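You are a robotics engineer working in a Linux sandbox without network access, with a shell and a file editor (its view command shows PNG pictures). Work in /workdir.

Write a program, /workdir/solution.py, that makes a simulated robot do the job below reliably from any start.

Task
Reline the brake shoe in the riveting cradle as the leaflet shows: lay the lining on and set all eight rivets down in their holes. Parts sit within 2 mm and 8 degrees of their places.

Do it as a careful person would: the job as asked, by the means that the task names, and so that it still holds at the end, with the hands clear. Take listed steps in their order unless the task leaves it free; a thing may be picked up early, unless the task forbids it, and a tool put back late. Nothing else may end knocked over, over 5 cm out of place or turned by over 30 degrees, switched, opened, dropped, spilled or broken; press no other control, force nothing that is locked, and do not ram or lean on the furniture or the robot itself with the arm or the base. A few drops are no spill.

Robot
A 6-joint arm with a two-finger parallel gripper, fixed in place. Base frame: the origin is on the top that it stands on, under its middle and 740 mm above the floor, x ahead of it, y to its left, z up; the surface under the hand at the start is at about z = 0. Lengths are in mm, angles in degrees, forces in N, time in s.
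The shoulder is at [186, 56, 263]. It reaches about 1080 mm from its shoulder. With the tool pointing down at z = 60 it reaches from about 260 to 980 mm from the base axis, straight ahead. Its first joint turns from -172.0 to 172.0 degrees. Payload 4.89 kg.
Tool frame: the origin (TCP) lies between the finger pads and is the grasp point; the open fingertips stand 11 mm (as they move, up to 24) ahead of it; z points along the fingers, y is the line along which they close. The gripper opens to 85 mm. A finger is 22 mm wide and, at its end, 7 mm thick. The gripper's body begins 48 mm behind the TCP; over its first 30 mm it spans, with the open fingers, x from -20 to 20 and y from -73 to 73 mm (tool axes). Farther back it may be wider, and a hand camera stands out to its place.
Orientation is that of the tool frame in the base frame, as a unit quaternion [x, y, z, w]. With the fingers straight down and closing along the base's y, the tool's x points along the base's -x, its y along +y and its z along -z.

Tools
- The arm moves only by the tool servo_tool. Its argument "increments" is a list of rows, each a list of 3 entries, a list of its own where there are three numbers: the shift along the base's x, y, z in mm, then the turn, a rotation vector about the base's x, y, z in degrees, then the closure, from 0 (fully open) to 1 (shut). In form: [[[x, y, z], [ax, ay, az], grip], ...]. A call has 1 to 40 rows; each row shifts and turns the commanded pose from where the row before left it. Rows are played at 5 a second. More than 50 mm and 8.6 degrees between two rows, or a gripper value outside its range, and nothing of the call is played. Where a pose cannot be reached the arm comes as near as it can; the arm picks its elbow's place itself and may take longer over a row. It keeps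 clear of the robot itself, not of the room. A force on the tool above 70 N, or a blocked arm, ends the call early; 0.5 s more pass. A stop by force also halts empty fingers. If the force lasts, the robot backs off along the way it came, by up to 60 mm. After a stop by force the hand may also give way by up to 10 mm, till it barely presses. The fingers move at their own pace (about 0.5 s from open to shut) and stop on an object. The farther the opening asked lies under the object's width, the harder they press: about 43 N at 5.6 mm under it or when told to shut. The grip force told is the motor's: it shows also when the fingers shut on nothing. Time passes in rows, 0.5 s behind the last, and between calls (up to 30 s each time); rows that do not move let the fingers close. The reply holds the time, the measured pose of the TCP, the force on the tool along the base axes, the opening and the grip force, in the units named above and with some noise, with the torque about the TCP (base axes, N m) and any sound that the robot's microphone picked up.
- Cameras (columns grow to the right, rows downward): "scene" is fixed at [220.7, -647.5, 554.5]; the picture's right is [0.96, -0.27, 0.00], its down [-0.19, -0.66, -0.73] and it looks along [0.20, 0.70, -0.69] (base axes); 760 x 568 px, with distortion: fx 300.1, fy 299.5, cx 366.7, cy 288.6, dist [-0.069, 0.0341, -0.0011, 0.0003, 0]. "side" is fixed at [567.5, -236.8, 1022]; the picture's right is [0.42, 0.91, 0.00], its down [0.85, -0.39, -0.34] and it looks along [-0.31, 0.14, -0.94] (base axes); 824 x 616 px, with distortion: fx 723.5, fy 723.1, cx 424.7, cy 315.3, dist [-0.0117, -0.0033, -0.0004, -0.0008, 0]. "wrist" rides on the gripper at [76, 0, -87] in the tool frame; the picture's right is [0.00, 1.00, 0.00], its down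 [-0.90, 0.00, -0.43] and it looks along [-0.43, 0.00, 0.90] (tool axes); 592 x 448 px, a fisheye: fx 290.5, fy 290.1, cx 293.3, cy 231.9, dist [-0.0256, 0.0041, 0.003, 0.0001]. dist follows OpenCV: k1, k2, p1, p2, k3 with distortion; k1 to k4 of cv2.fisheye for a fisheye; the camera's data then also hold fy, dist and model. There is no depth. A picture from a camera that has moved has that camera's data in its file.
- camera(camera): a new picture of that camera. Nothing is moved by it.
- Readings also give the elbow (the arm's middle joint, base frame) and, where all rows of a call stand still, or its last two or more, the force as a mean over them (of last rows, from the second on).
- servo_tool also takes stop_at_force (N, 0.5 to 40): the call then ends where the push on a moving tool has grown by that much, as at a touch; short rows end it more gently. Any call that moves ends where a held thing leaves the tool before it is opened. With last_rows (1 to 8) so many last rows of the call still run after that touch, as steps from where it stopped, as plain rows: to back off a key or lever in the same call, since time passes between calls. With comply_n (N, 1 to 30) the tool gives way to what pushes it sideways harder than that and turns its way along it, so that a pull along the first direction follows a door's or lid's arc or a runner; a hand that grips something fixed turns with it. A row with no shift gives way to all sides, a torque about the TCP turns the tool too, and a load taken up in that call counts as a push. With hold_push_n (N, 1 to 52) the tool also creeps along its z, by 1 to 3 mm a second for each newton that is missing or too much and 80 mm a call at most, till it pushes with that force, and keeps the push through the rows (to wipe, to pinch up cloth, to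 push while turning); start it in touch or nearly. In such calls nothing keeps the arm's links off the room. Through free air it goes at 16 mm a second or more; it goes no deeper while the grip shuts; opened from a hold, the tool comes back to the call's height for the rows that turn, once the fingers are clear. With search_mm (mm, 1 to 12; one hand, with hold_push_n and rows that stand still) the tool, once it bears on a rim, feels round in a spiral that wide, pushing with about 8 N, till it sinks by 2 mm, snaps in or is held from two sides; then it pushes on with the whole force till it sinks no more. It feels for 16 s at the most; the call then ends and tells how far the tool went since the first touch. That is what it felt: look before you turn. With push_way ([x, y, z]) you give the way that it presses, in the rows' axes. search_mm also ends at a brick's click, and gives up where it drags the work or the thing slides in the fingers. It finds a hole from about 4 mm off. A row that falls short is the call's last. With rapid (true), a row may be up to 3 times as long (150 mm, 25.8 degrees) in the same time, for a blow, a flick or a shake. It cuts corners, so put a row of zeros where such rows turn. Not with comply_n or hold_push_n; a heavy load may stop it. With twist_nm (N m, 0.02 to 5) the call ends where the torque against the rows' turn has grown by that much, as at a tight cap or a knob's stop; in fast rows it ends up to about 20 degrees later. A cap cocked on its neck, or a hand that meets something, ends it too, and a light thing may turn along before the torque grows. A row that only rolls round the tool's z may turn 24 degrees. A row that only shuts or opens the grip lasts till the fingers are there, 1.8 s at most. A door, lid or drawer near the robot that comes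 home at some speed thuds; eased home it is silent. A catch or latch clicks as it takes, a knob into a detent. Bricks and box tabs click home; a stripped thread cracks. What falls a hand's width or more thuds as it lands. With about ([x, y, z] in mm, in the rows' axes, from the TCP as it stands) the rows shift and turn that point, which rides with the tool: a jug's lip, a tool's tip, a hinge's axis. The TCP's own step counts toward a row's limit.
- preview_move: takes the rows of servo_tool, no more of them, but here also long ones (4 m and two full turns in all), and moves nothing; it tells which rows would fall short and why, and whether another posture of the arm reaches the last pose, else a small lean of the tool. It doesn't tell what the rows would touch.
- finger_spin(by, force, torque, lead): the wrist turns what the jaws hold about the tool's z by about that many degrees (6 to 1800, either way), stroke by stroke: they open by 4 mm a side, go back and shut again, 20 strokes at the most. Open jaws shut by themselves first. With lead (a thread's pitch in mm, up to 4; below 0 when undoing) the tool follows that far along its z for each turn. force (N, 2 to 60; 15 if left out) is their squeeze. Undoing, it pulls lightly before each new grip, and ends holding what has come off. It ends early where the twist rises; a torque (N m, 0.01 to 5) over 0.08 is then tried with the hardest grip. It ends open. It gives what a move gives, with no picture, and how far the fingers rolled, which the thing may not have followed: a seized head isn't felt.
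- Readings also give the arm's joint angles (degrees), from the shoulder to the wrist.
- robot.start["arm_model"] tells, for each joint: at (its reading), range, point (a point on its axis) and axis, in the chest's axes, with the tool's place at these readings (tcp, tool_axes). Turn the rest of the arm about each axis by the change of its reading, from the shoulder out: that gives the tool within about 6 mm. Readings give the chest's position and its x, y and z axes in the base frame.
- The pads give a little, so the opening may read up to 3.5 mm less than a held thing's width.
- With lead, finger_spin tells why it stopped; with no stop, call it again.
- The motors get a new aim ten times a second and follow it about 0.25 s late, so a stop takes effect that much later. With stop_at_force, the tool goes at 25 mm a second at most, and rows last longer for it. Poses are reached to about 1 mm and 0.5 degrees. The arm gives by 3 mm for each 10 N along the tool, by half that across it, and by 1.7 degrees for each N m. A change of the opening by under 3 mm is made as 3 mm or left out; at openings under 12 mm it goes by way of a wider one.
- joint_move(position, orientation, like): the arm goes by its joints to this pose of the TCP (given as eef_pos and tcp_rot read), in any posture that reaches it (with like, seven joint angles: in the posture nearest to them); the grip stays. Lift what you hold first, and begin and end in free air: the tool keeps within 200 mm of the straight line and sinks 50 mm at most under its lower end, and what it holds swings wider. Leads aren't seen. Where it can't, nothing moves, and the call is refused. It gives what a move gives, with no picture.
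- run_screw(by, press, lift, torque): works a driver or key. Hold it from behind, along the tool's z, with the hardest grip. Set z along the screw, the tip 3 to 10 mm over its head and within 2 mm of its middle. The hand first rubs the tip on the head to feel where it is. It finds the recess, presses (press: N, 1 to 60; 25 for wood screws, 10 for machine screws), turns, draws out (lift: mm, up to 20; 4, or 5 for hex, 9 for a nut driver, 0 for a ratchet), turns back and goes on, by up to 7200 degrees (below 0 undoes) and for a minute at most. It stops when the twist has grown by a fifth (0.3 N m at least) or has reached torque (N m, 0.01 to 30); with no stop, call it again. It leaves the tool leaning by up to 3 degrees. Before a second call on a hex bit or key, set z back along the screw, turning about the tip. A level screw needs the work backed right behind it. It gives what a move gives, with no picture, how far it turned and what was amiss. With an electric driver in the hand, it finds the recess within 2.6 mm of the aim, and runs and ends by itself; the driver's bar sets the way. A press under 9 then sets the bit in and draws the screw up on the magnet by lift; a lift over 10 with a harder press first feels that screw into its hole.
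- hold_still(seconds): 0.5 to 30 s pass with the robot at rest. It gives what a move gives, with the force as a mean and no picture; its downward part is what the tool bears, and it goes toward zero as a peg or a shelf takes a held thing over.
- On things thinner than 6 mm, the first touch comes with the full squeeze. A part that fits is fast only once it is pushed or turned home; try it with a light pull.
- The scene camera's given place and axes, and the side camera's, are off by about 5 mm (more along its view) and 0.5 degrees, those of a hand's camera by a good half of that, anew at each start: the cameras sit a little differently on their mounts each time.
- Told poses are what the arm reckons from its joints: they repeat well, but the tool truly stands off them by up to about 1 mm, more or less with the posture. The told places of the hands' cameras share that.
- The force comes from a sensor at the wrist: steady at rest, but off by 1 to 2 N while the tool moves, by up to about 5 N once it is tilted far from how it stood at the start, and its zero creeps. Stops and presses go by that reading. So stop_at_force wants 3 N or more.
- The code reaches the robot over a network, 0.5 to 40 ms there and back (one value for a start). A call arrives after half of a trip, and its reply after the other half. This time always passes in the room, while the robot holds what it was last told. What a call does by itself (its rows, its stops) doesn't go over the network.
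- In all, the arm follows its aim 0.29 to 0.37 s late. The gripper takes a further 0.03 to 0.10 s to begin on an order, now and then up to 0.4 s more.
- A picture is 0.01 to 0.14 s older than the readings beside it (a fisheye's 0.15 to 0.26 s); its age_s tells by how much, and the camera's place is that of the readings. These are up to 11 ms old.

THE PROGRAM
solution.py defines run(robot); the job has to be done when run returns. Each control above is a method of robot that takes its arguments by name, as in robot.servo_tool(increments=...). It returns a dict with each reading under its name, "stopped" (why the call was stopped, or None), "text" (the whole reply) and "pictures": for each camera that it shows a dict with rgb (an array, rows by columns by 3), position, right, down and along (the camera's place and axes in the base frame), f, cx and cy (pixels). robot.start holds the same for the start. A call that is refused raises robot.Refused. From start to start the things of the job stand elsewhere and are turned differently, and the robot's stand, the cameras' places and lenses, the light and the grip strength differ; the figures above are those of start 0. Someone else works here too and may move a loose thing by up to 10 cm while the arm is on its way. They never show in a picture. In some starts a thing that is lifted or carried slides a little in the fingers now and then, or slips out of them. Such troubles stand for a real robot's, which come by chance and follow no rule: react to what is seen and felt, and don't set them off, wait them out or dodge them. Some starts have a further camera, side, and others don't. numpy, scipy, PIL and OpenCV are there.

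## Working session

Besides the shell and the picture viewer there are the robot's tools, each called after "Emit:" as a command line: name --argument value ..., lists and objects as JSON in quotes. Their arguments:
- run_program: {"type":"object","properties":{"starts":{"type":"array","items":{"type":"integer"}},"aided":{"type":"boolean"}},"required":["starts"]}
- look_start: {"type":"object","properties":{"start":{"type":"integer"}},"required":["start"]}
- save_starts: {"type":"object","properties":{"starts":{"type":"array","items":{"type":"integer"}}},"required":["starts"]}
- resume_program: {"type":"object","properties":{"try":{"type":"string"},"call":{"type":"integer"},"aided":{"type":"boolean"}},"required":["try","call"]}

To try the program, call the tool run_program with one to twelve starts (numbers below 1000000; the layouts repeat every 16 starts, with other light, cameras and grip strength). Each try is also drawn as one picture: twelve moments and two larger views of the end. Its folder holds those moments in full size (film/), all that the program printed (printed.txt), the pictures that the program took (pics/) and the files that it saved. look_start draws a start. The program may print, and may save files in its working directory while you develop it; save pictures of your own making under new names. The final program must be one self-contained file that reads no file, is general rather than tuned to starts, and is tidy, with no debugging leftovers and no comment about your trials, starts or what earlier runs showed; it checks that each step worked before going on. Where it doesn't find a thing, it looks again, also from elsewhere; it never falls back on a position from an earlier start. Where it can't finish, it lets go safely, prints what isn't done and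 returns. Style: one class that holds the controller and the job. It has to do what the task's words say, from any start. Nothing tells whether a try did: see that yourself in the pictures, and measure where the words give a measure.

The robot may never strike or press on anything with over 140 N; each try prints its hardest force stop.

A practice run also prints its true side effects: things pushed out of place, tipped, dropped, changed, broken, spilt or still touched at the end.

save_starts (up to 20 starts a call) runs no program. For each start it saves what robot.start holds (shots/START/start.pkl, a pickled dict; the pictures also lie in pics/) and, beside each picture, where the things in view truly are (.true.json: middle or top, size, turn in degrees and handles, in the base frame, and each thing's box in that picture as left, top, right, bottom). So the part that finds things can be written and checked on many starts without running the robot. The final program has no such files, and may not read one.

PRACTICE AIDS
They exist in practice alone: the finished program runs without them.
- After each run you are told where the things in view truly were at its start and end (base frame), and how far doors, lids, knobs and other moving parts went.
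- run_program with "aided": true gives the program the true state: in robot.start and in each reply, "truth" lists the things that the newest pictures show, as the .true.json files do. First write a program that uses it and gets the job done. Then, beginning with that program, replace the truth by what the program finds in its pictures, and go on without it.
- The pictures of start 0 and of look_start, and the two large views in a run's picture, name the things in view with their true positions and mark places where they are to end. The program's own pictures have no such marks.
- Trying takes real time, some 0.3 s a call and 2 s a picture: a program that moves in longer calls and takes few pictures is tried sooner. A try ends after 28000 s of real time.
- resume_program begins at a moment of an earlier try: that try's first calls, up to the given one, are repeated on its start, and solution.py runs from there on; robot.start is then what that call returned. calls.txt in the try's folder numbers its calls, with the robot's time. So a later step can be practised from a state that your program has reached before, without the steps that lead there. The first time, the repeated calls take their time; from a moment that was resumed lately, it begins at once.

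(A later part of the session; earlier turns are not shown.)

```bash
cd /workdir && ls && wc -l parts/*.py debug_tail.py && cat parts/a_head.py parts/b_view.py
```

```text
__pycache__
build.sh
data.py
debug_tail.py
dev.py
ed.py
exp
fake.py
fit0.py
geo.py
kin.py
lib.py
mont.py
mounts.pkl
mounts2.pkl
parts
parts_v1
parts_v2
pics
prev.pkl
runs
rv.py
shots
solution.py
start0
summ.py
t1.py
t2.py
t3.py
t4.py
t5.py
t6.py
t7.py
t8.py
t_bundle.py
t_close.py
t_dims.py
t_locate.py
t_prof.py
t_riv.py
t_seat.py
v
x0.npy
zoom.py
  244 parts/a_head.py
   89 parts/b_view.py
  166 parts/c_fit.py
  136 parts/d_models.py
  194 parts/e_rivets.py
   54 parts/f_grips.py
  200 parts/m_motion.py
  181 parts/n_look.py
  385 parts/o_job.py
   48 debug_tail.py
 1697 total
"""Reline a brake shoe: lay the lining on the shoe, then set the four inner and four outer rivets.

Lengths are in mm, angles in degrees, forces in N. A pose is a 4 x 4 matrix in the base frame.
The frames of the cradle and the lining have x along the arch and their origin at its crown;
a rivet's frame has its origin on top of the head and z pointing away from the shank.
"""
from contextlib import suppress
from copy import copy
from dataclasses import dataclass
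from functools import cache, partial
from itertools import cycle, pairwise, product

import cv2
import numpy as np
from scipy import ndimage
from scipy.optimize import least_squares
from scipy.spatial.transform import Rotation

# The parts.
SHOE_RADIUS, SHOE_CROWN, SHOE_HALF_WIDTH, SHOE_BORE = 165.0, 98.0, 29.0, 4.3
LINING_RADIUS, LINING_THICK, LINING_HALF_WIDTH, LINING_HALF_ARC = 176.0, 11.0, 28.0, 32.3
LINING_RISE, COUNTERBORE = 40.0, 8.4
HOLES = [(angle, side) for angle in (-9.0, 9.0, -27.1, 27.1) for side in (-15.8, 15.8)]
HEAD_RADIUS, HEAD_THICK, SHANK_RADIUS, RIVET_LENGTH = 8.0, 3.0, 4.0, 21.0
LYING_TILT, LYING_HEIGHT, SEAT_DEPTH = 77.5, 8.4, 4.4
BOARD_TOP, RIVET_BOARD_HALF, LINING_BOARD_HALF = 12.0, (100.0, 100.0), (110.0, 100.0)
BUSH_RADIUS, BUSH_TOP = 13.0, 20.0
BUSHES = [(x, y) for x in (-69, -23, 23, 69) for y in (-41, 5)]
CRADLE_BASE = (125.0, 55.0, 15.0)
CHEEK, END_STOP = ((72.0, 108.0), (29.0, 39.0), 85.5), ((94.5, 108.0), 81.0)
LEAFLET_HALF, LEAFLET_LEAN = (210.0, 153.0), 30.0

# The robot.
FULL_OPENING, PAD_HALF_WIDTH = 85.0, 11.0
SHOULDER = np.array([60.0, 0.0, 263.0])
UPPER_ARM, FOREARM, ARM_OFFSET, WRIST_LINK, HAND_LENGTH = 425.0, 392.0, 134.0, 100.0, 242.0
JOINT_LOW = np.array([-165.0, -90.0, 10.0, -60.0, -165.0, -170.0])
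JOINT_HIGH = np.array([165.0, 105.0, 158.0, 225.0, 165.0, 170.0])
WRIST_FLIP = np.array([[-8.0, 128.0, 120.0, 90.0], [8.0, 120.0, -52.0, -90.0]])
POST = np.array([-88.0, -170.0])
UNKNOWN_HEIGHT = 280.0
UP = np.array([0.0, 0.0, 1.0])

# The pictures.
LENS_RADIUS, EDGE_SLOPE = 305.0, 6.0
CLEAR_RIVET, LEAST_RIVET = 0.75, 0.35
BEST_SIGHT = np.array([-0.2, 0.0, 0.98])

# The handling.
LINING_OPENING, RELEASE_OPENING, PICK_MARGIN, SET_DEPTH = 74.0, 22.0, 9.0, 16.0
PECKS = 1.7 * np.array([(0, 0), (1, 0), (-1, 0), (0, 1), (0, -1), (1, 1), (-1, -1), (1, -1), (-1, 1)])


class Trouble(Exception):
    """A step could not be done."""


# ---------------------------------------------------------------- geometry

def shift(x=0.0, y=0.0, z=0.0):
    pose = np.eye(4)
    pose[:3, 3] = x, y, z
    return pose


def turn(x=0.0, y=0.0, z=0.0):
    """The pose that turns by this rotation vector."""
    pose = np.eye(4)
    pose[:3, :3] = cv2.Rodrigues(np.radians([x, y, z]))[0]
    return pose


def nudge(six):
    return shift(*six[:3]) @ turn(*six[3:6])


def inverse(pose):
    return np.linalg.inv(pose)


def carry(pose, points):
    """Points of a frame (or of several frames) in the frame's parent."""
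    points = np.asarray(points, float)
    if pose.ndim == 2:
        return points @ pose[:3, :3].T + pose[:3, 3]
    return points @ pose[:, :3, :3].swapaxes(1, 2) + pose[:, None, :3, 3]


def unit(vectors):
    return vectors / (np.linalg.norm(vectors, axis=-1, keepdims=True) + 1e-12)


def heading(vector):
    return float(np.degrees(np.arctan2(vector[1], vector[0])))


def wrap(angle, period=360.0):
    return (angle + period / 2) % period - period / 2


def difference(start, end):
    """The shift and the rotation vector, in the parent's axes, from one pose to another."""
    spin = Rotation.from_matrix(end[:3, :3] @ start[:3, :3].T).as_rotvec(degrees=True)
    return end[:3, 3] - start[:3, 3], spin


def between(start, end, step=10.0, step_angle=4.0):
    """Poses on the straight way from start to end, without start."""
    move, spin = difference(start, end)
    count = int(max(1, np.ceil(np.linalg.norm(move) / step),
                    np.ceil(np.linalg.norm(spin) / step_angle)))
    part = np.arange(1, count + 1)[:, None] / count
    poses = np.tile(start, (count, 1, 1))
    poses[:, :3, :3] = Rotation.from_rotvec(part * spin, degrees=True).as_matrix() @ start[:3, :3]
    poses[:, :3, 3] += part * move
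    return poses


def hand_pose(point, yaw, lean=0.0):
    """Fingers down; the camera stands out towards -x at yaw 0, and a lean raises it."""
    return shift(*point) @ turn(z=yaw) @ turn(y=180.0 + lean)


def on_arch(radius, angle, side=0.0):
    """The frame on an arch's surface at this angle from its crown, z pointing outward."""
    return shift(z=-radius) @ turn(y=angle) @ shift(y=side, z=radius)


def solid(pose, half, rounding=0.0):
    """An obstacle: a box, its upright edges pushed out and rounded by so much."""
    return inverse(pose), np.array(half, float), rounding


def solid_distance(points, obstacle):
    to_local, half, rounding = obstacle
    over = np.abs(carry(to_local, points)) - half
    flat = (np.hypot(np.maximum(over[..., 0], 0), np.maximum(over[..., 1], 0))
            + np.minimum(over[..., :2].max(-1), 0) - rounding)
    return (np.hypot(np.maximum(flat, 0), np.maximum(over[..., 2], 0))
            + np.minimum(np.maximum(flat, over[..., 2]), 0))


# ---------------------------------------------------------------- the arm's build

def fingertip(opening):
    """How far the fingertips stand ahead of the TCP."""
    return float(np.sqrt(57.5 ** 2 - (opening / 2 - 5.6) ** 2) - 33.0)


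def hand_spheres(opening):
    """Fingers, links, body and camera as spheres (x, y, z, radius) in the tool frame."""
    gap, tip = opening / 2, fingertip(opening)
    half = [(x, y, z, 0) for x in (-11, 0, 11) for y in (gap, gap + 7.5) for z in (tip, tip - 10)]
    half += [(x, gap + 13, tip - back, 1) for x in (-9, 9) for back in (13, 25, 37)]
    links = ((gap + 8, tip - 45), (gap + 26, tip - 51), (gap / 2 + 42, tip / 2 - 60),
             (58, -68), (50, -85))
    half += [(x, y, z, 10) for x in (-10, 10) for y, z in links]
    middle = [(0, 0, -70, 24), (52, 0, -105, 14), (83, 0, -100, 32), (0, 0, -242, 55)]
    middle += [(0, 0, z, 43) for z in (-95, -125, -160, -200)]
    return np.array(half + [(x, -y, z, r) for x, y, z, r in half] + middle, float)


def arm_axes(first_joint):
    """The direction in which the arm reaches out, and its shoulder's axis."""
    cos, sin = np.cos(first_joint), np.sin(first_joint)
    return np.stack([cos, sin, 0 * cos], -1), np.stack([-sin, cos, 0 * cos], -1)


def joints_of(poses, flipped):
    """Joint angles for these tool poses; a flipped wrist lets the hand come nearer the robot."""
    side = -1 if flipped else 1
    along = poses[:, :3, 2]
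    wrist = poses[:, :3, 3] - HAND_LENGTH * along - SHOULDER
    reach = np.maximum(np.hypot(wrist[:, 0], wrist[:, 1]), ARM_OFFSET)
    first = np.arctan2(wrist[:, 1], wrist[:, 0]) - np.arcsin(ARM_OFFSET / reach)
    outward, axis = arm_axes(first)
    link = side * unit(np.cross(along, axis))
    end = wrist - WRIST_LINK * link
    out, height = (end * outward).sum(1), end[:, 2]
    elbow = np.arccos(np.clip((out ** 2 + height ** 2 - UPPER_ARM ** 2 - FOREARM ** 2)
                              / (2 * UPPER_ARM * FOREARM), -1, 1))
    second = np.arctan2(out, height) - np.arctan2(FOREARM * np.sin(elbow),
                                                  UPPER_ARM + FOREARM * np.cos(elbow))
    fourth = second + elbow + np.arctan2(link[:, 2], (link * outward).sum(1))
    fourth = (fourth + np.pi / 2) % (2 * np.pi) - np.pi / 2
    fifth = side * np.arccos(np.clip((along * axis).sum(1), -1, 1))
    sixth = np.arctan2((poses[:, :3, 1] * link).sum(1), -(poses[:, :3, 0] * link).sum(1))
    return np.degrees(np.stack([first, second, elbow, fourth, fifth, sixth], 1))


def arm_of(joints):
    """Tool poses, and the places of the elbow and wrist housings, for these joint angles."""
    first, second, elbow, fourth, fifth, sixth = np.radians(joints).T[..., None]
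    outward, axis = arm_axes(first[:, 0])
    knee = SHOULDER + UPPER_ARM * (np.sin(second) * outward + np.cos(second) * UP)
    end = knee + FOREARM * (np.sin(second + elbow) * outward + np.cos(second + elbow) * UP)
    pitch = fourth - second - elbow
    link = np.cos(pitch) * outward + np.sin(pitch) * UP
    along = np.cos(fifth) * axis + np.sin(fifth) * np.cross(axis, link)
    across = np.cross(link, along)
    poses = np.tile(np.eye(4), (len(joints), 1, 1))
    poses[:, :3, 0] = np.sin(sixth) * across - np.cos(sixth) * link
    poses[:, :3, 1] = np.cos(sixth) * across + np.sin(sixth) * link
    poses[:, :3, 2] = along
    poses[:, :3, 3] = end + ARM_OFFSET * axis + WRIST_LINK * link + HAND_LENGTH * along
    elbows = np.stack([knee + offset * axis for offset in (0, 70, 140)], 1)
    wrists = np.stack([end + offset * axis for offset in (0, 67, 134)], 1)
    return poses, elbows, wrists, axis


def body_room(joints, spheres):
    """For each posture, the room (in mm, roughly) left to the joints' ends and the robot's body."""
    poses, elbows, _, axis = arm_of(joints)
    points = carry(poses, spheres[:, :3])
    offset = points - SHOULDER
    along = (offset * axis[:, None]).sum(-1)
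    radial = np.linalg.norm(offset - along[..., None] * axis[:, None], axis=-1)
    housing = np.hypot(np.maximum(along - 205, 0), np.maximum(radial - 62, 0)) - 27
    column = np.hypot(offset[..., 0], offset[..., 1]) - 88
    plate = solid_distance(points, solid(shift(10, -40, 85), (140, 170, 15))) - 5
    bulk = np.where(spheres[:, 3] > 20, spheres[:, 3] - 12, spheres[:, 3])
    hand = np.minimum(np.minimum(housing, column) - bulk, plate - spheres[:, 3]).min(1)
    post = np.linalg.norm(elbows[..., :2] - POST, axis=-1).min(1) - 110
    ends = 5 * np.minimum(joints - JOINT_LOW, JOINT_HIGH - joints).min(1)
    return np.minimum(np.minimum(hand, post), ends)


def sweep(start, end, fineness=1):
    """Postures on the joints' straight way from start to end, none too far for a row."""
    steps = [difference(*pair) for pair in pairwise(arm_of(np.linspace(start, end, 11))[0])]
    need = max(max(np.linalg.norm(move) / 38, np.linalg.norm(spin) / 7.2) for move, spin in steps)
    return np.linspace(start, end, int(10 * need * fineness) + 2)[1:]


def perches(joints):
    """A posture itself, and postures above it through which the arm can leave or approach it."""
    pose, flipped = arm_of(joints[None])[0][0], joints[4] < 0
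    way = unit(pose[:2, 3] - SHOULDER[:2])
    raised = [shift(*out * way, up) @ pose for up, out in ((45, 0), (90, 0), (90, 30))]
    upright = [hand_pose((*(SHOULDER[:2] + reach * way), height), 0.0) for height, reach in (
        (110, 330), (170, 300), (210, 330), (260, 330), (200, 380), (330, 350), (380, 420))]
    postures = joints_of(np.array(raised + upright), flipped)
    postures[len(raised):, 5] = joints[5]
    return [tuple(posture) for posture in (joints, *postures)]


# ---------------------------------------------------------------- pictures

def camera_pose(picture):
    """Where the camera is said to be: x to the right, y down and z along its view."""
    pose = shift(*picture["position"])
    axes = np.array([picture["right"], picture["down"], picture["along"]], float).T
    pose[:3, :3] = Rotation.from_matrix(axes).as_matrix()
    return pose


class View:
    """A picture of the hand's fisheye camera, with the hand's pose and the camera's mount."""

    def __init__(self, picture, hand, mount, opening):
        self.hand, self.mount, self.opening = hand, mount, opening
        self.focal = np.array([picture["f"], picture["fy"]])
        self.centre = np.array([picture["cx"], picture["cy"]])
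        self.bend = np.r_[picture["dist"][3::-1], 1.0]
        rgb = picture["rgb"].astype(np.float32)
        self.colour = cv2.GaussianBlur(np.sqrt(255 * rgb), (0, 0), 0.7)
        dx, dy = np.gradient(self.colour, axis=(1, 0))
        self.tensor = np.stack([(a * b).sum(2) for a, b in ((dx, dx), (dx, dy), (dy, dy))], 2)
        red, green, blue = np.log(cv2.GaussianBlur(rgb, (0, 0), 0.9) + 6).transpose(2, 0, 1)
        self.layers = {"blue": blue, "red": red - green, "wood": red - blue + green / 2,
                       "paper": 3 * blue - 2 * red, "green": green, "yellow": green - blue,
                       "brass": self.brass(green, blue)}
        self.layers["shine"] = np.maximum(self.layers["brass"], (green > 5.35) | (green - blue > 0.7))
        self.lens = self.lens_mask(rgb.shape[:2])
        self.remount(mount)

    def remount(self, mount):
        self.mount = mount
        self.free = self.lens * (1 - self.hand_mask(self.lens.shape))

    @property
    def camera(self):
        return self.hand @ self.mount

    def project(self, points):
        local = carry(inverse(self.camera), points)
        radius = np.hypot(local[..., 0], local[..., 1]) + 1e-9
        angle = np.minimum(np.arctan2(radius, local[..., 2]), 1.5)
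        bent = angle * np.polyval(self.bend, angle ** 2)
        return local[..., :2] * (bent / radius)[..., None] * self.focal + self.centre

    def brass(self, green, blue):
        """From 0 to 1 on spots that are yellower than the wood around them, or glare white."""
        def ground(layer):
            return cv2.medianBlur(np.clip(layer * 200, 0, 255).astype(np.uint8), size) / 200
        size = 2 * int(3 * HEAD_RADIUS * self.focal[0] / max(self.camera[2, 3] - 20, 130)) + 1
        yellow = green - blue
        gold = (yellow - np.maximum(ground(yellow), 0.22) - 0.04) / 0.2
        glare = np.minimum((blue - 4.4 - ground(blue - 4.4)) / 0.25, (0.28 - yellow) / 0.1)
        glare = 0.7 * np.minimum(glare, 1) * (green > 5.35) * (ground(yellow) > 0.12)
        return np.clip(np.maximum(gold, glare), 0, 1).astype(np.float32)

    def lens_mask(self, shape):
        rows, columns = np.indices(shape)
        mask = np.hypot(columns - self.centre[0], rows - self.centre[1]) < LENS_RADIUS
        mask[:3], mask[-3:], mask[:, :3], mask[:, -3:] = False, False, False, False
        return mask.astype(np.float32)

    def hand_mask(self, shape):
        mask = np.zeros(shape, np.float32)
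        gap, tip = self.opening / 2, fingertip(self.opening)
        for side in (-1, 1):
            pad = [(x, gap + y, tip - z) for x in (-11, 11) for y in (-0.5, 8) for z in (0, 39)]
            back = [(x, gap + y, tip - z) for x in (-9, 9) for y in (0, 14) for z in (12, 39)]
            links = [(x, y, z) for x in (-20, 20) for y, z in (
                (gap, tip - 39), (gap + 30, tip - 42), (gap / 2 + 54, tip / 2 - 58), (8, -55))]
            body = [(x, y, z) for x in (-20, 24) for y in (0, 70) for z in (-48, -75)]
            for part in (pad, back, links, body):
                pixels = self.project(carry(self.hand, np.array(part) * (1, side, 1)))
                cv2.fillConvexPoly(mask, cv2.convexHull(pixels.round().astype(np.int32)), 1)
        return cv2.dilate(mask, np.ones((5, 5)))

    @staticmethod
    def sample(image, pixels):
        """The image's values at pixels given in any shape; zero outside it."""
        count, depth = pixels.size // 2, image.shape[2:]
        table = np.zeros((count // 256 + 1, 256, 2), np.float32)
        table.reshape(-1)[:pixels.size] = pixels.ravel()
        values = cv2.remap(image, table, None, cv2.INTER_LINEAR)
        return values.reshape(-1, *depth)[:count].reshape(pixels.shape[:-1] + depth)

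    def sees(self, points):
        return self.sample(self.free, self.project(points)) > 0.5
```

```bash
cd /workdir && cat parts/c_fit.py parts/d_models.py
```

```text
# ---------------------------------------------------------------- outlines and their fitting
# An outline is a function of the eye's place that gives the visible edges' points and directions.

def curve(points, facing):
    """Edge elements (point, direction, normal of the face that they bound) along a polyline."""
    points = np.asarray(points, float)
    middles, ways = (points[1:] + points[:-1]) / 2, unit(points[1:] - points[:-1])
    return np.stack([middles, ways, np.broadcast_to(facing, middles.shape)], 1)


def segment(start, end, facing=UP, step=4.0):
    count = int(max(2, np.linalg.norm(np.subtract(end, start)) / step))
    return curve(np.linspace(start, end, count + 1), facing)


def ring(radius, height=0.0, count=24):
    angles = np.linspace(0, 2 * np.pi, count + 1)
    return np.stack([radius * np.cos(angles), radius * np.sin(angles), 0 * angles + height], 1)


def mirrored(curves):
    """The curves and their mirror images in x and in y."""
    elements = np.concatenate(curves)
    return [elements * (x, y, 1) for x in (-1, 1) for y in (-1, 1)]


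def rigid_outline(curves, slant=0.3):
    points, ways, facing = np.concatenate(curves).swapaxes(0, 1)

    def outline(eye):
        shown = (unit(eye - points) * facing).sum(1) > slant
        return points[shown], ways[shown]
    return outline


def edge_pixels(view, outline, poses):
    """For poses that lie close together: the edges' pixels and their normals there."""
    points, ways = outline(carry(inverse(poses[0]), view.camera[:3, 3]))
    pixels = view.project(carry(poses, points))
    along = unit(view.project(carry(poses, points + 0.2 * ways)) - pixels)
    return pixels, along[..., ::-1] * (1, -1)


def edge_strength(view, pixels, normals):
    """How clearly the picture has an edge of this direction there, from 0 to 1."""
    xx, xy, yy = np.moveaxis(view.sample(view.tensor, pixels), -1, 0)
    across = xx * normals[..., 0] ** 2 + yy * normals[..., 1] ** 2 + 2 * xy * normals.prod(-1)
    excess = np.sqrt(np.abs(across)) - np.sqrt(np.abs(xx + yy - across))
    return np.tanh(np.maximum(excess, 0) / EDGE_SLOPE)


def nearest_edges(view, pixels, normals, reach):
    """The way to the best edge along each normal, and that edge's slope."""
    steps = np.arange(-reach - 1, reach + 1.1, 0.5)
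    profile = view.sample(view.colour, pixels[:, None] + normals[:, None] * steps[:, None])
    slope = np.linalg.norm(profile[:, 2:] - profile[:, :-2], axis=2)
    before, here, after, steps = slope[:, :-2], slope[:, 1:-1], slope[:, 2:], steps[2:-2]
    peaks = here * ((here >= before) & (here > after))
    best = np.arange(len(pixels)), (np.sqrt(peaks) * np.exp(-(steps / reach) ** 2)).argmax(1)
    fine = (before - after)[best] / np.minimum((before - 2 * here + after)[best], -1e-6)
    return steps[best[1]] + 0.25 * np.clip(fine, -1, 1), peaks[best]


def best_nudge(sights, pose, spans, step):
    """The pose whose outlines match best, on a grid of shifts along and turns about its axes."""
    axes = [step * np.array(sorted(range(-int(span / step), int(span / step) + 1), key=abs))
            for span in spans]
    turns = [turn(*spin) for spin in product(*axes[3:])]
    poses = np.array([pose @ shift(*move) @ spin for move in product(*axes[:3]) for spin in turns])
    scores = np.zeros(len(poses))
    for view, outline in sights:
        pixels, normals = edge_pixels(view, outline, poses)
        scores += (edge_strength(view, pixels, normals) * view.sample(view.free, pixels)).sum(1)
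    return poses[scores.argmax()]


def fit(sights, pose, spread, reaches=(4, 3, 2, 1.5, 1.5)):
    """Move a model till its outlines lie on the edges of the views; sights pairs the two.

    spread tells how far the pose may be off along and about its own axes. Gives the pose and
    the share of the visible outline that lies on an edge.
    """
    spread = np.array(spread, float)
    change, support = np.zeros(6), 0.0
    for reach in reaches:
        poses = np.array([pose @ nudge(spread * change + 0.01 * step)
                          for step in np.vstack([np.zeros(6), np.eye(6)])])
        slopes, offsets, strengths = [], [], []
        for view, outline in sights:
            pixels, normals = edge_pixels(view, outline, poses)
            shown = view.sample(view.free, pixels[0]) > 0.5
            pixels, normals = pixels[:, shown], normals[0, shown]
            slopes.append(((pixels[1:] - pixels[0]) * normals).sum(2).T * spread / 0.01)
            offset, strength = nearest_edges(view, pixels[0], normals, reach)
            offsets.append(offset)
            strengths.append(np.tanh(strength / EDGE_SLOPE))
        slopes, offsets, strengths = map(np.concatenate, (slopes, offsets, strengths))
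        if len(offsets) < 8:
            return pose, 0.0
        step = np.zeros(6)
        for _ in range(6):
            weights = strengths / (1 + ((slopes @ step - offsets) / (reach / 3)) ** 2)
            weighted = slopes.T * weights
            step = np.linalg.solve(weighted @ slopes + np.eye(6), weighted @ offsets - change)
        change += step
        support = float(np.mean(strengths * (np.abs(slopes @ step - offsets) < 0.8)))
    return pose @ nudge(spread * change), support


def top_down(views, layer, grid, height):
    """A layer of the views as seen from above on a level plane; NaN where none sees it."""
    points = np.dstack([grid, np.full(grid.shape[:2], height)])
    total, weights = np.zeros((2, *grid.shape[:2]))
    for view in views:
        pixels = view.project(points)
        steepness = unit(view.camera[:3, 3] - points)[..., 2]
        weight = (view.sample(view.free, pixels) > 0.99) * steepness ** 6
        total += weight * view.sample(view.layers[layer], pixels)
        weights += weight
    return total / np.where(weights > 0.01, weights, np.nan)


def border(curves, gap):
    """Pairs of places to the left and to the right of curves that lie flat."""
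    points, ways, _ = np.concatenate(curves).swapaxes(0, 1)
    left = gap * np.cross(UP, ways)
    return np.stack([points + left, points - left], 1)[..., :2]


def rectangle(half_length, half_width, height=0.0, step=4.0):
    corners = [(x * half_length, y * half_width, height)
               for x, y in ((1, 1), (-1, 1), (-1, -1), (1, -1), (1, 1))]
    return [segment(start, end, UP, step) for start, end in zip(corners, corners[1:])]


def locate(views, pattern, centre, reach, period=180, taken=(), cell=4.0):
    """Search the bench for a pattern; gives its level pose and how well it matches, up to 1.

    Each part of a pattern is (layer, height, pairs of places, by how much the first is higher).
    Places near the taken poses are passed over.
    """
    margin = int(max(np.linalg.norm(part[2], axis=-1).max() for part in pattern) / cell) + 2
    inner = int(reach / cell)
    steps = cell * np.arange(-inner - margin, inner + margin + 1)
    grid = np.dstack(np.meshgrid(steps, steps, indexing="ij")) + centre[:2]
    maps = [(top_down(views, layer, grid, height) / contrast).astype(np.float32)
            for layer, height, _, contrast in pattern]
    size, best = 2 * inner + 1, (np.eye(4), -1.0)
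    places = grid[margin:-margin, margin:-margin]
    vacant = np.prod([np.linalg.norm(places - pose[:2, 3], axis=2) > 150 for pose in taken], 0)
    for yaw in range(0, period, 3):
        scores = []
        for image, (_, _, pairs, _) in zip(maps, pattern):
            cells = (pairs @ turn(z=yaw)[:2, :2].T / cell).round().astype(int) + margin
            total = np.zeros((size, size), np.float32)
            for (a, b), (c, d) in cells:
                contrast = image[a:a + size, b:b + size] - image[c:c + size, d:d + size]
                total += cv2.patchNaNs(np.clip(contrast, -1, 1), 0)
            scores.append(total / len(cells))
        score = np.mean(scores, 0) * vacant
        row, column = np.unravel_index(score.argmax(), score.shape)
        if score[row, column] > best[1]:
            best = shift(*places[row, column]) @ turn(z=yaw), score[row, column]
    return best


# ---------------------------------------------------------------- what the things look like

def arch_curves(radius, bore, half_width, half_arc):
    """The rims of the eight holes and the two long edges of an arch."""
    curves = []
    for angle, side in HOLES:
        rim, place = ring(bore), on_arch(radius, angle, side)
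        rim[:, 2] = -rim[:, 0] ** 2 / (2 * radius)
        curves.append(curve(carry(place, rim), place[:3, 2]))
    for side in (-half_width, half_width):
        places = np.array([on_arch(radius, angle, side)
                           for angle in np.linspace(-half_arc, half_arc, 33)])
        curves.append(curve(places[:, :3, 3], places[1:, :3, 2]))
    return curves


def lining_outline():
    curves = arch_curves(LINING_RADIUS, COUNTERBORE, LINING_HALF_WIDTH, LINING_HALF_ARC)
    for angle in (-LINING_HALF_ARC, LINING_HALF_ARC):
        ends = [on_arch(LINING_RADIUS, angle, side * LINING_HALF_WIDTH) for side in (-1, 1)]
        curves.append(segment(ends[0][:3, 3], ends[1][:3, 3], ends[0][:3, 2]))
    return rigid_outline(curves, 0.45)


def cradle_outline(bare):
    """The tops of the cradle's guides and, while it is bare, the shoe."""
    (start, end), (inner, outer), top = CHEEK
    cheek, stop = top - SHOE_CROWN, END_STOP[1] - SHOE_CROWN
    curves = mirrored([segment((start, outer, cheek), (end, outer, cheek), step=2),
                       segment((end, 0, stop), (end, inner, stop), step=2)])
    if bare:
        curves += arch_curves(SHOE_RADIUS, SHOE_BORE, SHOE_HALF_WIDTH, 24)
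    return rigid_outline(curves, 0.45)


def pad_outline(opening):
    """The finger pads in the tool frame: their grey flanks and the far edges of their faces."""
    flank = [(11, 1.6, -2.7), (11, 6.9, -2.7), (11, 6.9, -37), (11, 1.6, -37), (11, 1.6, -2.7)]
    edges = [*zip(flank, flank[1:]), ((-10.3, 0, -5), (-10.3, 0, -33)), ((-7, 0, 0), (7, 0, 0))]
    tip = np.array([0, opening / 2, fingertip(opening)])
    curves = [segment(tip + start, tip + end, step=1.5) for start, end in edges]
    return rigid_outline(curves + [elements * (1, -1, 1) for elements in curves], -2)


def rivet_outline(eye):
    """A rivet's silhouette; its rounded edges make it look a little slimmer than it is."""
    pieces = []
    for radius, height, outward in ((7.7, -0.5, 1), (7.6, -2.2, -1), (3.7, -20.2, -1)):
        elements = curve(ring(radius, height, int(4 * radius)), UP)
        wall_seen = elements[:, 0, :2] @ eye[:2] > radius ** 2
        pieces.append(elements[wall_seen != (outward * (eye[2] - height) > 0)])
    across = 3.7 * unit(np.cross(UP, eye))
    pieces += [segment(way - 3 * UP, way - 20 * UP, step=1.5) for way in (across, -across)]
    head, shank = np.concatenate(pieces[:2]), np.concatenate(pieces[2:])
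    sight = unit(eye - shank[:, 0])
    for height in (0, -HEAD_THICK):
        passing = shank[:, 0] + sight * ((height - shank[:, 0, 2]) / (sight[:, 2] + 1e-9))[:, None]
        clear = np.hypot(passing[:, 0], passing[:, 1]) > HEAD_RADIUS
        shank, sight = shank[clear], sight[clear]
    return tuple(np.concatenate([head, shank]).swapaxes(0, 1)[:2])


def cradle_pattern():
    """A grey shoe between green guides, on a green base that stands on wood."""
    guides = [[(x * 75, y), (x * 102, y)] for x in (-1, 1) for y in (-20, -7, 7, 20)]
    guides += [[(x * along, y * 15), (x * along, y * 34)]
               for x in (-1, 1) for y in (-1, 1) for along in (78, 88)]
    base = border(rectangle(*CRADLE_BASE[:2], step=25), 7)[:, ::-1]
    return [("red", 84, np.array(guides, float), 0.15), ("red", CRADLE_BASE[2], base, 0.25)]


def lining_pattern():
    """A grey strip on wood."""
    return [("wood", 42, border(rectangle(92, LINING_HALF_WIDTH, step=16), 10)[:, ::-1], 0.2)]


def board_pattern(half, bushes=()):
    """A pale board on the darker bench, with its brown bushes."""
    pattern = [("blue", BOARD_TOP, border(rectangle(*half, step=20), 6), 0.25)]
    if bushes:
        pairs = [[(x + 19 * a, y + 19 * b), (x + 6 * a, y + 6 * b)]
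                 for x, y in bushes for a, b in ((1, 1), (-1, -1))]
        pattern.append(("blue", BUSH_TOP, np.array(pairs, float), 0.15))
    return pattern


def leaflet_pattern():
    """The white sheet's foot on the bench; the leaflet leans back towards +y."""
    half = LEAFLET_HALF[0]
    foot = [segment(start, end, step=step) for start, end, step in (
        ((-half, 24, 0), (-half, 4, 0), 4), ((-half, 0, 0), (half, 0, 0), 20),
        ((half, 4, 0), (half, 24, 0), 4))]
    return [("paper", 8, border(foot, 7), 0.8)]


def arch_solids(crown, radius):
    """An arch as a row of boxes, one of them flat on each pair of holes."""
    return [solid(crown @ on_arch(radius, angle) @ shift(z=-20), (15, SHOE_HALF_WIDTH, 20))
            for angle in np.linspace(HOLES[4][0], HOLES[6][0], 7)]


def upright_solid(pose, x_range, y_range, top, rounding=0.0):
    """A box that stands on the bench, placed in the level frame of a pose."""
    low, high = np.array([x_range, y_range, (0, top)], float).T
    floor = shift(*pose[:2, 3]) @ turn(z=heading(pose[:3, 0]))
    return solid(floor @ shift(*(low + high) / 2), np.abs(high - low) / 2, rounding)


def cradle_solids(cradle):
    length, width, top = CRADLE_BASE
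    solids = [upright_solid(cradle, (-length, length), (-width, width), top),
              upright_solid(cradle, (-95, 95), (-SHOE_HALF_WIDTH, SHOE_HALF_WIDTH), 65)]
    for end in (-1, 1):
        solids.append(upright_solid(cradle, np.multiply(end, END_STOP[0]), (-30, 30), END_STOP[1]))
        solids += [upright_solid(cradle, np.multiply(end, CHEEK[0]), np.multiply(side, CHEEK[1]),
                                 CHEEK[2]) for side in (-1, 1)]
    return solids + arch_solids(cradle, SHOE_RADIUS)


def board_solids(board, half, bushes=()):
    return ([upright_solid(board, (-half[0], half[0]), (-half[1], half[1]), BOARD_TOP)]
            + [upright_solid(board, (x, x), (y, y), BUSH_TOP, BUSH_RADIUS) for x, y in bushes])


def leaflet_solids(leaflet):
    """The leaning sheet, and the unseen room behind it."""
    width, length = LEAFLET_HALF
    return [solid(leaflet @ turn(x=-LEAFLET_LEAN) @ shift(y=60, z=length), (width, 60, length)),
            upright_solid(leaflet, (-900, 900), (220, 600), 1500)]


def rivet_solids(pose):
    return [solid(pose @ shift(z=-HEAD_THICK / 2), (0, 0, HEAD_THICK / 2), HEAD_RADIUS),
            solid(pose @ shift(z=-RIVET_LENGTH / 2), (0, 0, RIVET_LENGTH / 2), SHANK_RADIUS)]
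```

```bash
cd /workdir && cat parts/o_job.py
```

```text
    # ------------------------------------------------------------ handling

    def take(self, grasp, held, run_up, way=UP):
        """Go down round a part, shut the fingers on it and lift it this way."""
        self.line(grasp @ shift(z=-run_up))
        if self.line(self.lag() @ grasp, 4, stop_at_force=8):
            raise Trouble("the fingers met something on the way to a part")
        opening = self.opening
        if abs(self.grip(0.0) - held.width) > 3:
            self.grip(opening)
            raise Trouble("the part is not between the fingers")
        self.held = held
        self.line(shift(*way * 35) @ self.aim, 8)

    def feel_in(self, goals, axis, run_up, lift, slack):
        """Push the held part down an axis to the first goal; where it catches, try the next."""
        self.line(shift(*axis * run_up) @ goals[0], 6)
        lag = self.lag()
        note("lag", *difference(self.pose(), self.aim))
        for count, goal in enumerate(goals):
            if count:
                height = (self.aim[:3, 3] - goal[:3, 3]) @ axis + lift
                self.play([shift(*axis * lift) @ self.aim, shift(*axis * height) @ lag @ goal])
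            self.line(lag @ goal, 2.5, stop_at_force=10)
            left = (self.pose()[:3, 3] - goal[:3, 3]) @ axis
            note("push", count, "left", left, self.reading["force"], bool(self.reading["stopped"]))
            if left < slack + 0.2 * count:
                return
        self.line(shift(*axis * run_up) @ self.aim, 8)
        raise Trouble("a part does not go into its place")

    def put_aside(self):
        """Put the held part down where the lining lay at first, a rivet as upright as may be."""
        places, costs = [self.depot, self.depot @ turn(z=180)], 0.0
        if self.held.width <= 2 * HEAD_RADIUS:
            rests = ((RIVET_LENGTH, 0, 0), (LYING_HEIGHT + 1, LYING_TILT, 25), (8.5, 120, 40))
            places, costs = zip(*[
                (self.depot @ shift(along, 0, height - LINING_RISE) @ turn(z=yaw) @ turn(y=tilt)
                 @ turn(z=spin), cost) for along in (0, 45, -45) for height, tilt, cost in rests
                for yaw in range(0, 360, 30) for spin in (0, 180)])
        goals, opening = np.array(places) @ inverse(self.held.pose), self.held.width + 12
        free = (self.room(goals, hand_spheres(opening)) > 0.3) & (lean_of(goals) < 65)
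        ways = np.stack([shift(z=40) @ goals, goals], 1)
        goal = goals[self.travel(ways, np.where(free, costs, np.inf))]
        note("aside", goal[:3, 3], lean_of(goal), (goal @ self.held.pose)[2, 2])
        self.line(shift(z=8) @ goal)
        self.line(shift(z=-1) @ goal, 2, stop_at_force=5)
        self.doubts.append(carry(goal, self.held.pose[:3, 3]))
        self.let_go(opening, -goal[:3, 2])

    # ------------------------------------------------------------ the lining

    def fit_lining(self, views, guess, spans):
        """The lining's pose near a guess, or None if the views don't show it there."""
        sights = [(view, lining_outline()) for view in views]
        lining, support = fit(sights, best_nudge(sights, guess, spans, 2.0), (3, 3, 3, 2, 3, 3))
        note("lining", support, lining[:3, 3])
        return lining if support > 0.5 else None

    def find_lining(self, views=()):
        """Find the lining in these views or, failing that, in new ones from above."""
        for places in ((), ((-270, 0), (0, -40), (270, 0)), ((-400, -90), (-150, 40), (150, -90))):
            views = self.look_down(places, 330) if places else views
            if not views:
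                continue
            guess = locate(views, lining_pattern(), self.cradle[:3, 3], 480)[0]
            guess = guess @ shift(z=LINING_RISE + BOARD_TOP / 2)
            self.lining = self.fit_lining(best_views(views, guess[:3, 3], 2) or views, guess,
                                          (10, 8, 12, 0, 0, 2))
            if self.lining is not None:
                return
        raise Trouble("the lining is not found")

    @staticmethod
    def lining_ways(place, held, rise):
        """For each end leading: the hand's poses above and at a place of the held lining."""
        poses = [place @ turn(z=spin) @ inverse(held) for spin in (0, 180)]
        return np.array([[shift(z=rise) @ pose, pose] for pose in poses])

    def bed(self):
        return self.cradle @ shift(z=LINING_THICK)

    def pick_lining(self):
        """Take the lining by its crown, after a last look from above it."""
        self.opening = LINING_OPENING
        holds, ways, costs = [], [], []
        for held in map(lining_hold, (0, 8, -8)):
            holds += [held] * 2
            ways += list(self.lining_ways(self.lining, held, 75))
            costs += [self.effort(self.lining_ways(self.bed(), held, 35)).min(1)] * 2
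        choice = self.travel(ways, np.array(costs).T)
        held = holds[choice]
        lining = self.fit_lining([self.look()], ways[choice][1] @ held, (6, 6, 6, 0, 0, 2))
        self.lining = None
        if lining is None:
            raise Trouble("the lining is no longer where it was")
        self.depot = lining if self.depot is None else self.depot
        self.take(lining @ inverse(held), Held(held, 2 * LINING_HALF_WIDTH), 30)

    def lay_lining(self):
        """Lower the lining between the cradle's guides till the shoe bears it."""
        choice = self.travel(self.lining_ways(self.bed(), self.held.pose, 35))
        view = self.look()
        lining = self.fit_lining([view], view.hand @ self.held.pose, (14, 0, 8, 0, 14, 0))
        if lining is None:
            self.put_aside()
            raise Trouble("the lining is not made out in the hand")
        note("in hand", *difference(self.held.pose, inverse(view.hand) @ lining))
        self.held.pose = inverse(view.hand) @ lining
        beds = [self.bed() @ shift(0, side, -1.5) @ turn(z=yaw)
                for side, yaw in ((0, 0), (1, 0), (-1, 0), (0, 0.7), (0, -0.7))]
        self.feel_in([self.lining_ways(bed, self.held.pose, 0)[choice][1] for bed in beds],
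                     UP, 20, 10, 3.5)
        self.let_go(LINING_OPENING, UP)

    def check_lining(self):
        """Make sure that the lining lies on the shoe, by the cradle's guides; give the views."""
        self.opening = FULL_OPENING
        views = [self.look_at(self.cradle[:3, 3], [carry(self.cradle, (along, 40, 190))])
                 for along in (-50, 50)]
        self.cradle = fit([(view, cradle_outline(False)) for view in views], self.cradle,
                          (1, 1, 0.5, 0, 0, 0.5))[0]
        self.lining = self.fit_lining(views, self.bed(), (10, 8, 12, 0, 0, 2))
        self.lining_laid = False
        if self.lining is not None:
            move, spin = difference(self.bed(), self.lining)
            note("lining off", move, spin)
            self.lining_laid = np.linalg.norm(move) < 2 and np.linalg.norm(spin) < 2
        if not self.lining_laid:
            raise Trouble("the lining does not lie on the shoe")
        return views

    def place_lining(self):
        if not self.held:
            self.doubts = []
            if self.lining is None:
                self.find_lining()
            self.pick_lining()
        self.lay_lining()
        self.check_lining()

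    # ------------------------------------------------------------ the rivets

    def hole(self, index):
        return self.lining @ on_arch(LINING_RADIUS, *HOLES[index])

    def lining_in(self, view):
        """Where a view shows the laid lining, which has a little play in its guides."""
        lining, support = fit([(view, lining_outline())], self.lining, (1, 1, 1, 0.2, 0.2, 0.2))
        return lining if support > 0.4 else self.lining

    def hole_state(self, index, views):
        """What most of the views that can tell show in a hole; None if none can."""
        place = on_arch(LINING_RADIUS, *HOLES[index])
        shown = [hole_shows(view, self.lining_in(view) @ place) for view in views]
        return max(("seated", "other", "empty"), key=shown.count) if any(shown) else None

    def setting_ways(self, index, held):
        """For each turn about a hole: the hand's poses before and in it, and what depth costs."""
        hole = self.hole(index)
        depths = np.arange(SET_DEPTH + 2, 12.4, -0.25)
        goals = np.array([[hole @ turn(z=spin) @ shift(z=RIVET_LENGTH - depth) @ inverse(held)
                           for depth in depths] for spin in range(0, 360, 15)])
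        free = self.room(goals, hand_spheres(RELEASE_OPENING)) > 0.3
        deepest = free.argmax(1)
        goals = goals[np.arange(len(goals)), deepest]
        ways = np.stack([shift(*hole[:3, 2] * (SET_DEPTH + 12)) @ goals, goals], 1)
        short = np.maximum(SET_DEPTH - depths[deepest], 0)
        return ways, np.where(free.any(1), 5 * short + short ** 2, np.inf)

    def picking_ways(self, rivet, held):
        """For each turn about a rivet: the hand's poses before, at and after the grasp; costs."""
        axis = rivet.pose[:3, 2]
        level = turn(z=heading(axis)) @ turn(y=np.degrees(np.arccos(np.clip(axis[2], -1, 1))))
        grasps = np.array([shift(*rivet.pose[:3, 3]) @ level @ turn(z=spin) @ inverse(held.pose)
                           for spin in range(0, 360, 10)])
        ways = np.stack([grasps @ shift(z=-55), grasps, shift(z=35) @ grasps], 1)
        passing = np.stack([grasps, grasps @ shift(z=-12), grasps @ shift(z=-30)], 1)
        room = self.room(passing, hand_spheres(held.width + PICK_MARGIN)).min(1)
        costs = np.maximum(7 - room, 0) ** 2 / 3
        for miss in rivet.misses:
            costs += 4 * (grasps[:, :3, 0] @ miss[:3, 0] > 0.6)
        return ways, np.where((room > 0.5) & (lean_of(grasps) < 45), costs, np.inf)

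    def choose_rivet(self, index):
        """The rivet to take next. One on the cradle is in the way; one that lies suits an outer hole."""
        def trouble(rivet):
            upright = rivet.pose[2, 2]
            return (len(rivet.misses) + max(0.65 - rivet.score, 0) * 5 + (upright < -0.7)
                    + (upright < 0.7) * (1.5 if index < 4 else -0.2) - 2 * (rivet.pose[2, 3] > 50)
                    + np.linalg.norm(rivet.pose[:2, 3] - self.aim[:2, 3]) / 5000)

        while not self.rivets or not (rivet := min(self.rivets, key=trouble)).sure:
            if self.rivets:
                self.rivets.remove(rivet)
                self.search_near(rivet.pose[:3, 3])
            elif self.surveys < 7:
                self.survey_rivets()
            else:
                raise Trouble("no further rivet is found")
        return rivet

    def pick_rivet(self, rivet, index):
        """Take a rivet by its head so that it can be set in this hole."""
        self.opening = 2 * HEAD_RADIUS + PICK_MARGIN
        holds, ways, costs = [], [], []
        self.rivets.remove(rivet)
        for held in rivet_holds(np.degrees(np.arccos(np.clip(rivet.pose[2, 2], -1, 1)))):
            picks, pick_costs = self.picking_ways(rivet, held)
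            setting = np.array([55.0, 55.0])
            if held.width > 2 * SHANK_RADIUS and np.isfinite(pick_costs).any():
                sets, set_costs = self.setting_ways(index, held.pose)
                setting = (self.effort(sets) + set_costs).min(1)
                setting = np.minimum(setting, min(setting.min() + 10, 40 + held.pose[2, 2] * 10))
            holds += [held] * len(picks)
            ways += list(picks)
            costs.append(pick_costs + setting[:, None])
        self.rivets.append(rivet)
        rivet.misses += (np.zeros((4, 4)),)
        choice = self.travel(ways, np.hstack(costs))
        rivet.misses = (*rivet.misses[:-1], self.aim)
        held, view = holds[choice], self.look()
        expected = ways[choice][1] @ held.pose
        pose = settle_rivet([view], expected)
        match, moved = rivet_match([view], pose[None], "shine")[0], difference(expected, pose)
        note("pick", expected[:3, 3], "match", match, *moved, "cost", self.cost,
             "lean", lean_of(ways[choice][1]), "hold", lean_of(held.pose), self.joints(), held.width)
        self.doubts.append(expected[:3, 3])
        if match < 0.4 or np.linalg.norm(moved[0]) > 4:
            raise Trouble("a rivet is not as it was seen")
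        self.opening = held.width + PICK_MARGIN
        self.take(pose @ inverse(held.pose), held, 16, pose[:3, 2] if pose[2, 2] > 0.5 else UP)
        self.doubts.pop()
        self.rivets.remove(rivet)

    def set_rivet(self, index):
        """Put the held rivet's shank into a hole as far as the fingers allow; let it drop home."""
        for _ in range(2):
            ways, costs = self.setting_ways(index, self.held.pose)
            try:
                choice = self.travel(ways, costs)
            except Trouble:
                if self.held:
                    self.put_aside()
                raise
            view = self.look()
            seen, match = held_rivet(view, self.held.pose)
            move, spin = difference(self.held.pose, seen)
            note("held", match, move, spin, "cost", self.cost, "lean", lean_of(ways[choice][1]), self.joints())
            note_truth(view, self.held.pose, seen)
            if match < 0.25:
                self.put_aside()
                raise Trouble("the rivet is not made out in the hand")
            target, self.held.pose = ways[choice][1] @ self.held.pose, seen
            if np.linalg.norm(move) < 1.5 and np.linalg.norm(spin) < 6:
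                break
        lining = self.lining_in(view)
        hole = lining @ on_arch(LINING_RADIUS, *HOLES[index])
        goal = lining @ inverse(self.lining) @ target @ inverse(seen)
        axis, side = hole[:3, 2], goal[:3, 1]
        depth = -carry(inverse(hole) @ goal @ seen, (0, 0, -RIVET_LENGTH))[2]
        note("set", index, "depth", depth, "lining", lining[:3, 3] - self.lining[:3, 3])
        goals = [shift(*offset) @ goal for offset in PECKS @ [np.cross(side, axis), side]]
        self.feel_in(goals, axis, depth - 2, 3, 1.8)
        self.let_go(RELEASE_OPENING, axis)

    def press_rivet(self, index):
        """Press a rivet that sticks in its hole down with the shut fingertips; stir it if cocked."""
        hole, self.opening = self.hole(index), 0.0
        goals = np.array([hole @ shift(z=fingertip(0) + 0.5) @ turn(z=spin) @ turn(y=180)
                          for spin in range(0, 360, 15)])
        ways = np.stack([goals @ shift(z=-25), goals], 1)
        free = self.room(goals, hand_spheres(0)) > 0
        above, goal = ways[self.travel(ways, np.where(free, 0.0, np.inf))]
        for _ in range(3):
            self.line(goal, 2.5, stop_at_force=10)
            note("press", index, "left", (self.pose()[:3, 3] - goal[:3, 3]) @ hole[:3, 2])
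            if (self.pose()[:3, 3] - goal[:3, 3]) @ hole[:3, 2] < 2:
                break
            self.play([self.aim @ shift(*point) for point in (*ring(3.5, 1.2, 12), (0, 0, 1.2))])
        self.opening = RELEASE_OPENING
        self.line(above @ shift(z=-8), 8)

    def inspect_hole(self, index):
        """What a close, slanting look shows in a hole."""
        hole, eye = self.hole(index), carry(self.aim, self.mount[:3, 3])
        eyes = [carry(hole @ turn(z=spin) @ turn(y=28), (0, 0, 185)) for spin in range(0, 360, 45)]
        eyes.sort(key=lambda place: np.linalg.norm(place - eye))
        self.opening = 50.0
        state = self.hole_state(index, [self.look_at(hole[:3, 3], eyes[1:])])
        note("seat again", index, state, hole_shows.last)
        return state

    def check_rivet(self, index, views):
        """Make sure that a rivet's head is down on its seat; press it down if it sticks."""
        state = self.hole_state(index, views)
        note("seat", index, state, getattr(hole_shows, "last", 0))
        self.seated[index] = False
        self.doubts.append(self.hole(index)[:3, 3])
        if state != "seated":
            state = self.inspect_hole(index) or self.inspect_hole(index)
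        if state == "other":
            self.press_rivet(index)
            state = self.hole_state(index, [self.look()])
            state = state if state == "seated" else self.inspect_hole(index)
        if state != "seated":
            raise Trouble("a rivet is not down in its hole")
        self.seated[index] = True
        self.doubts.pop()

    def place_rivet(self, index):
        if not self.held:
            while self.doubts:
                self.search_near(self.doubts.pop())
            if self.seated[index]:
                return
            self.pick_rivet(self.choose_rivet(index), index)
        self.set_rivet(index)
        self.check_rivet(index, [self.look()])

    # ------------------------------------------------------------ the whole job

    def get_bearings(self):
        """Find the cradle, the camera's place on the hand, the other things and the lining."""
        self.line(shift(z=max(385 - self.aim[2, 3], 0)) @ self.aim, 40)
        views = self.find_cradle()
        views += self.look_down(((270, -20), (0, -20), (-250, -20)), 400, (60, 35, 20))
        self.calibrate(views)
        self.fit_cradle(best_views(views, self.cradle[:3, 3], 3), 12)
        self.map_bench(views)
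        self.opening = FULL_OPENING
        self.find_lining(views)
        self.fit_cradle(self.look_down([(0, -20)], 290), 3)

    def place_rivets(self):
        """Set the rivets that are lacking, the inner ones first, and look the whole over."""
        for index in range(len(HOLES)):
            self.persist(partial(self.place_rivet, index), 10)
        views = self.check_lining()
        for index in range(len(HOLES)):
            self.check_rivet(index, views)

    def persist(self, step, tries):
        """Do a step; after trouble, draw the hand back and try again."""
        for left in range(tries - 1, -1, -1):
            try:
                return step()
            except Trouble:
                with suppress(Trouble):
                    self.opening = self.opening if self.held else max(self.opening, RELEASE_OPENING)
                    if self.room(self.aim[None], self.bulk())[0] < 15:
                        self.line(self.aim @ shift(z=-30), 8)
                if not left:
                    raise

    def clear_off(self):
        """Put down whatever is held, and take the hand away from the work."""
        with suppress(Trouble):
            if self.held:
                self.put_aside()
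        with suppress(Trouble):
            if self.held:
                self.line(shift(z=-self.aim[2, 3]) @ self.aim, 5, stop_at_force=5)
                self.let_go(FULL_OPENING, UP)
        with suppress(Trouble):
            if self.room(self.aim[None], self.bulk())[0] < 60 and self.leaflet is not None:
                self.look_down([(0, -20)], 330)

    def run(self):
        try:
            self.persist(self.get_bearings, 3)
            self.persist(self.place_lining, 8)
            self.persist(self.place_rivets, 2)
        except Trouble as trouble:
            print(f"Stopped: {trouble}.")
        self.clear_off()
        if not self.lining_laid:
            print("Not done: the lining is not on the shoe.")
        if not all(self.seated):
            print(f"Not done: {self.seated.count(False)} of the eight rivets are not set.")


def run(robot):
    Reliner(robot).run()
```

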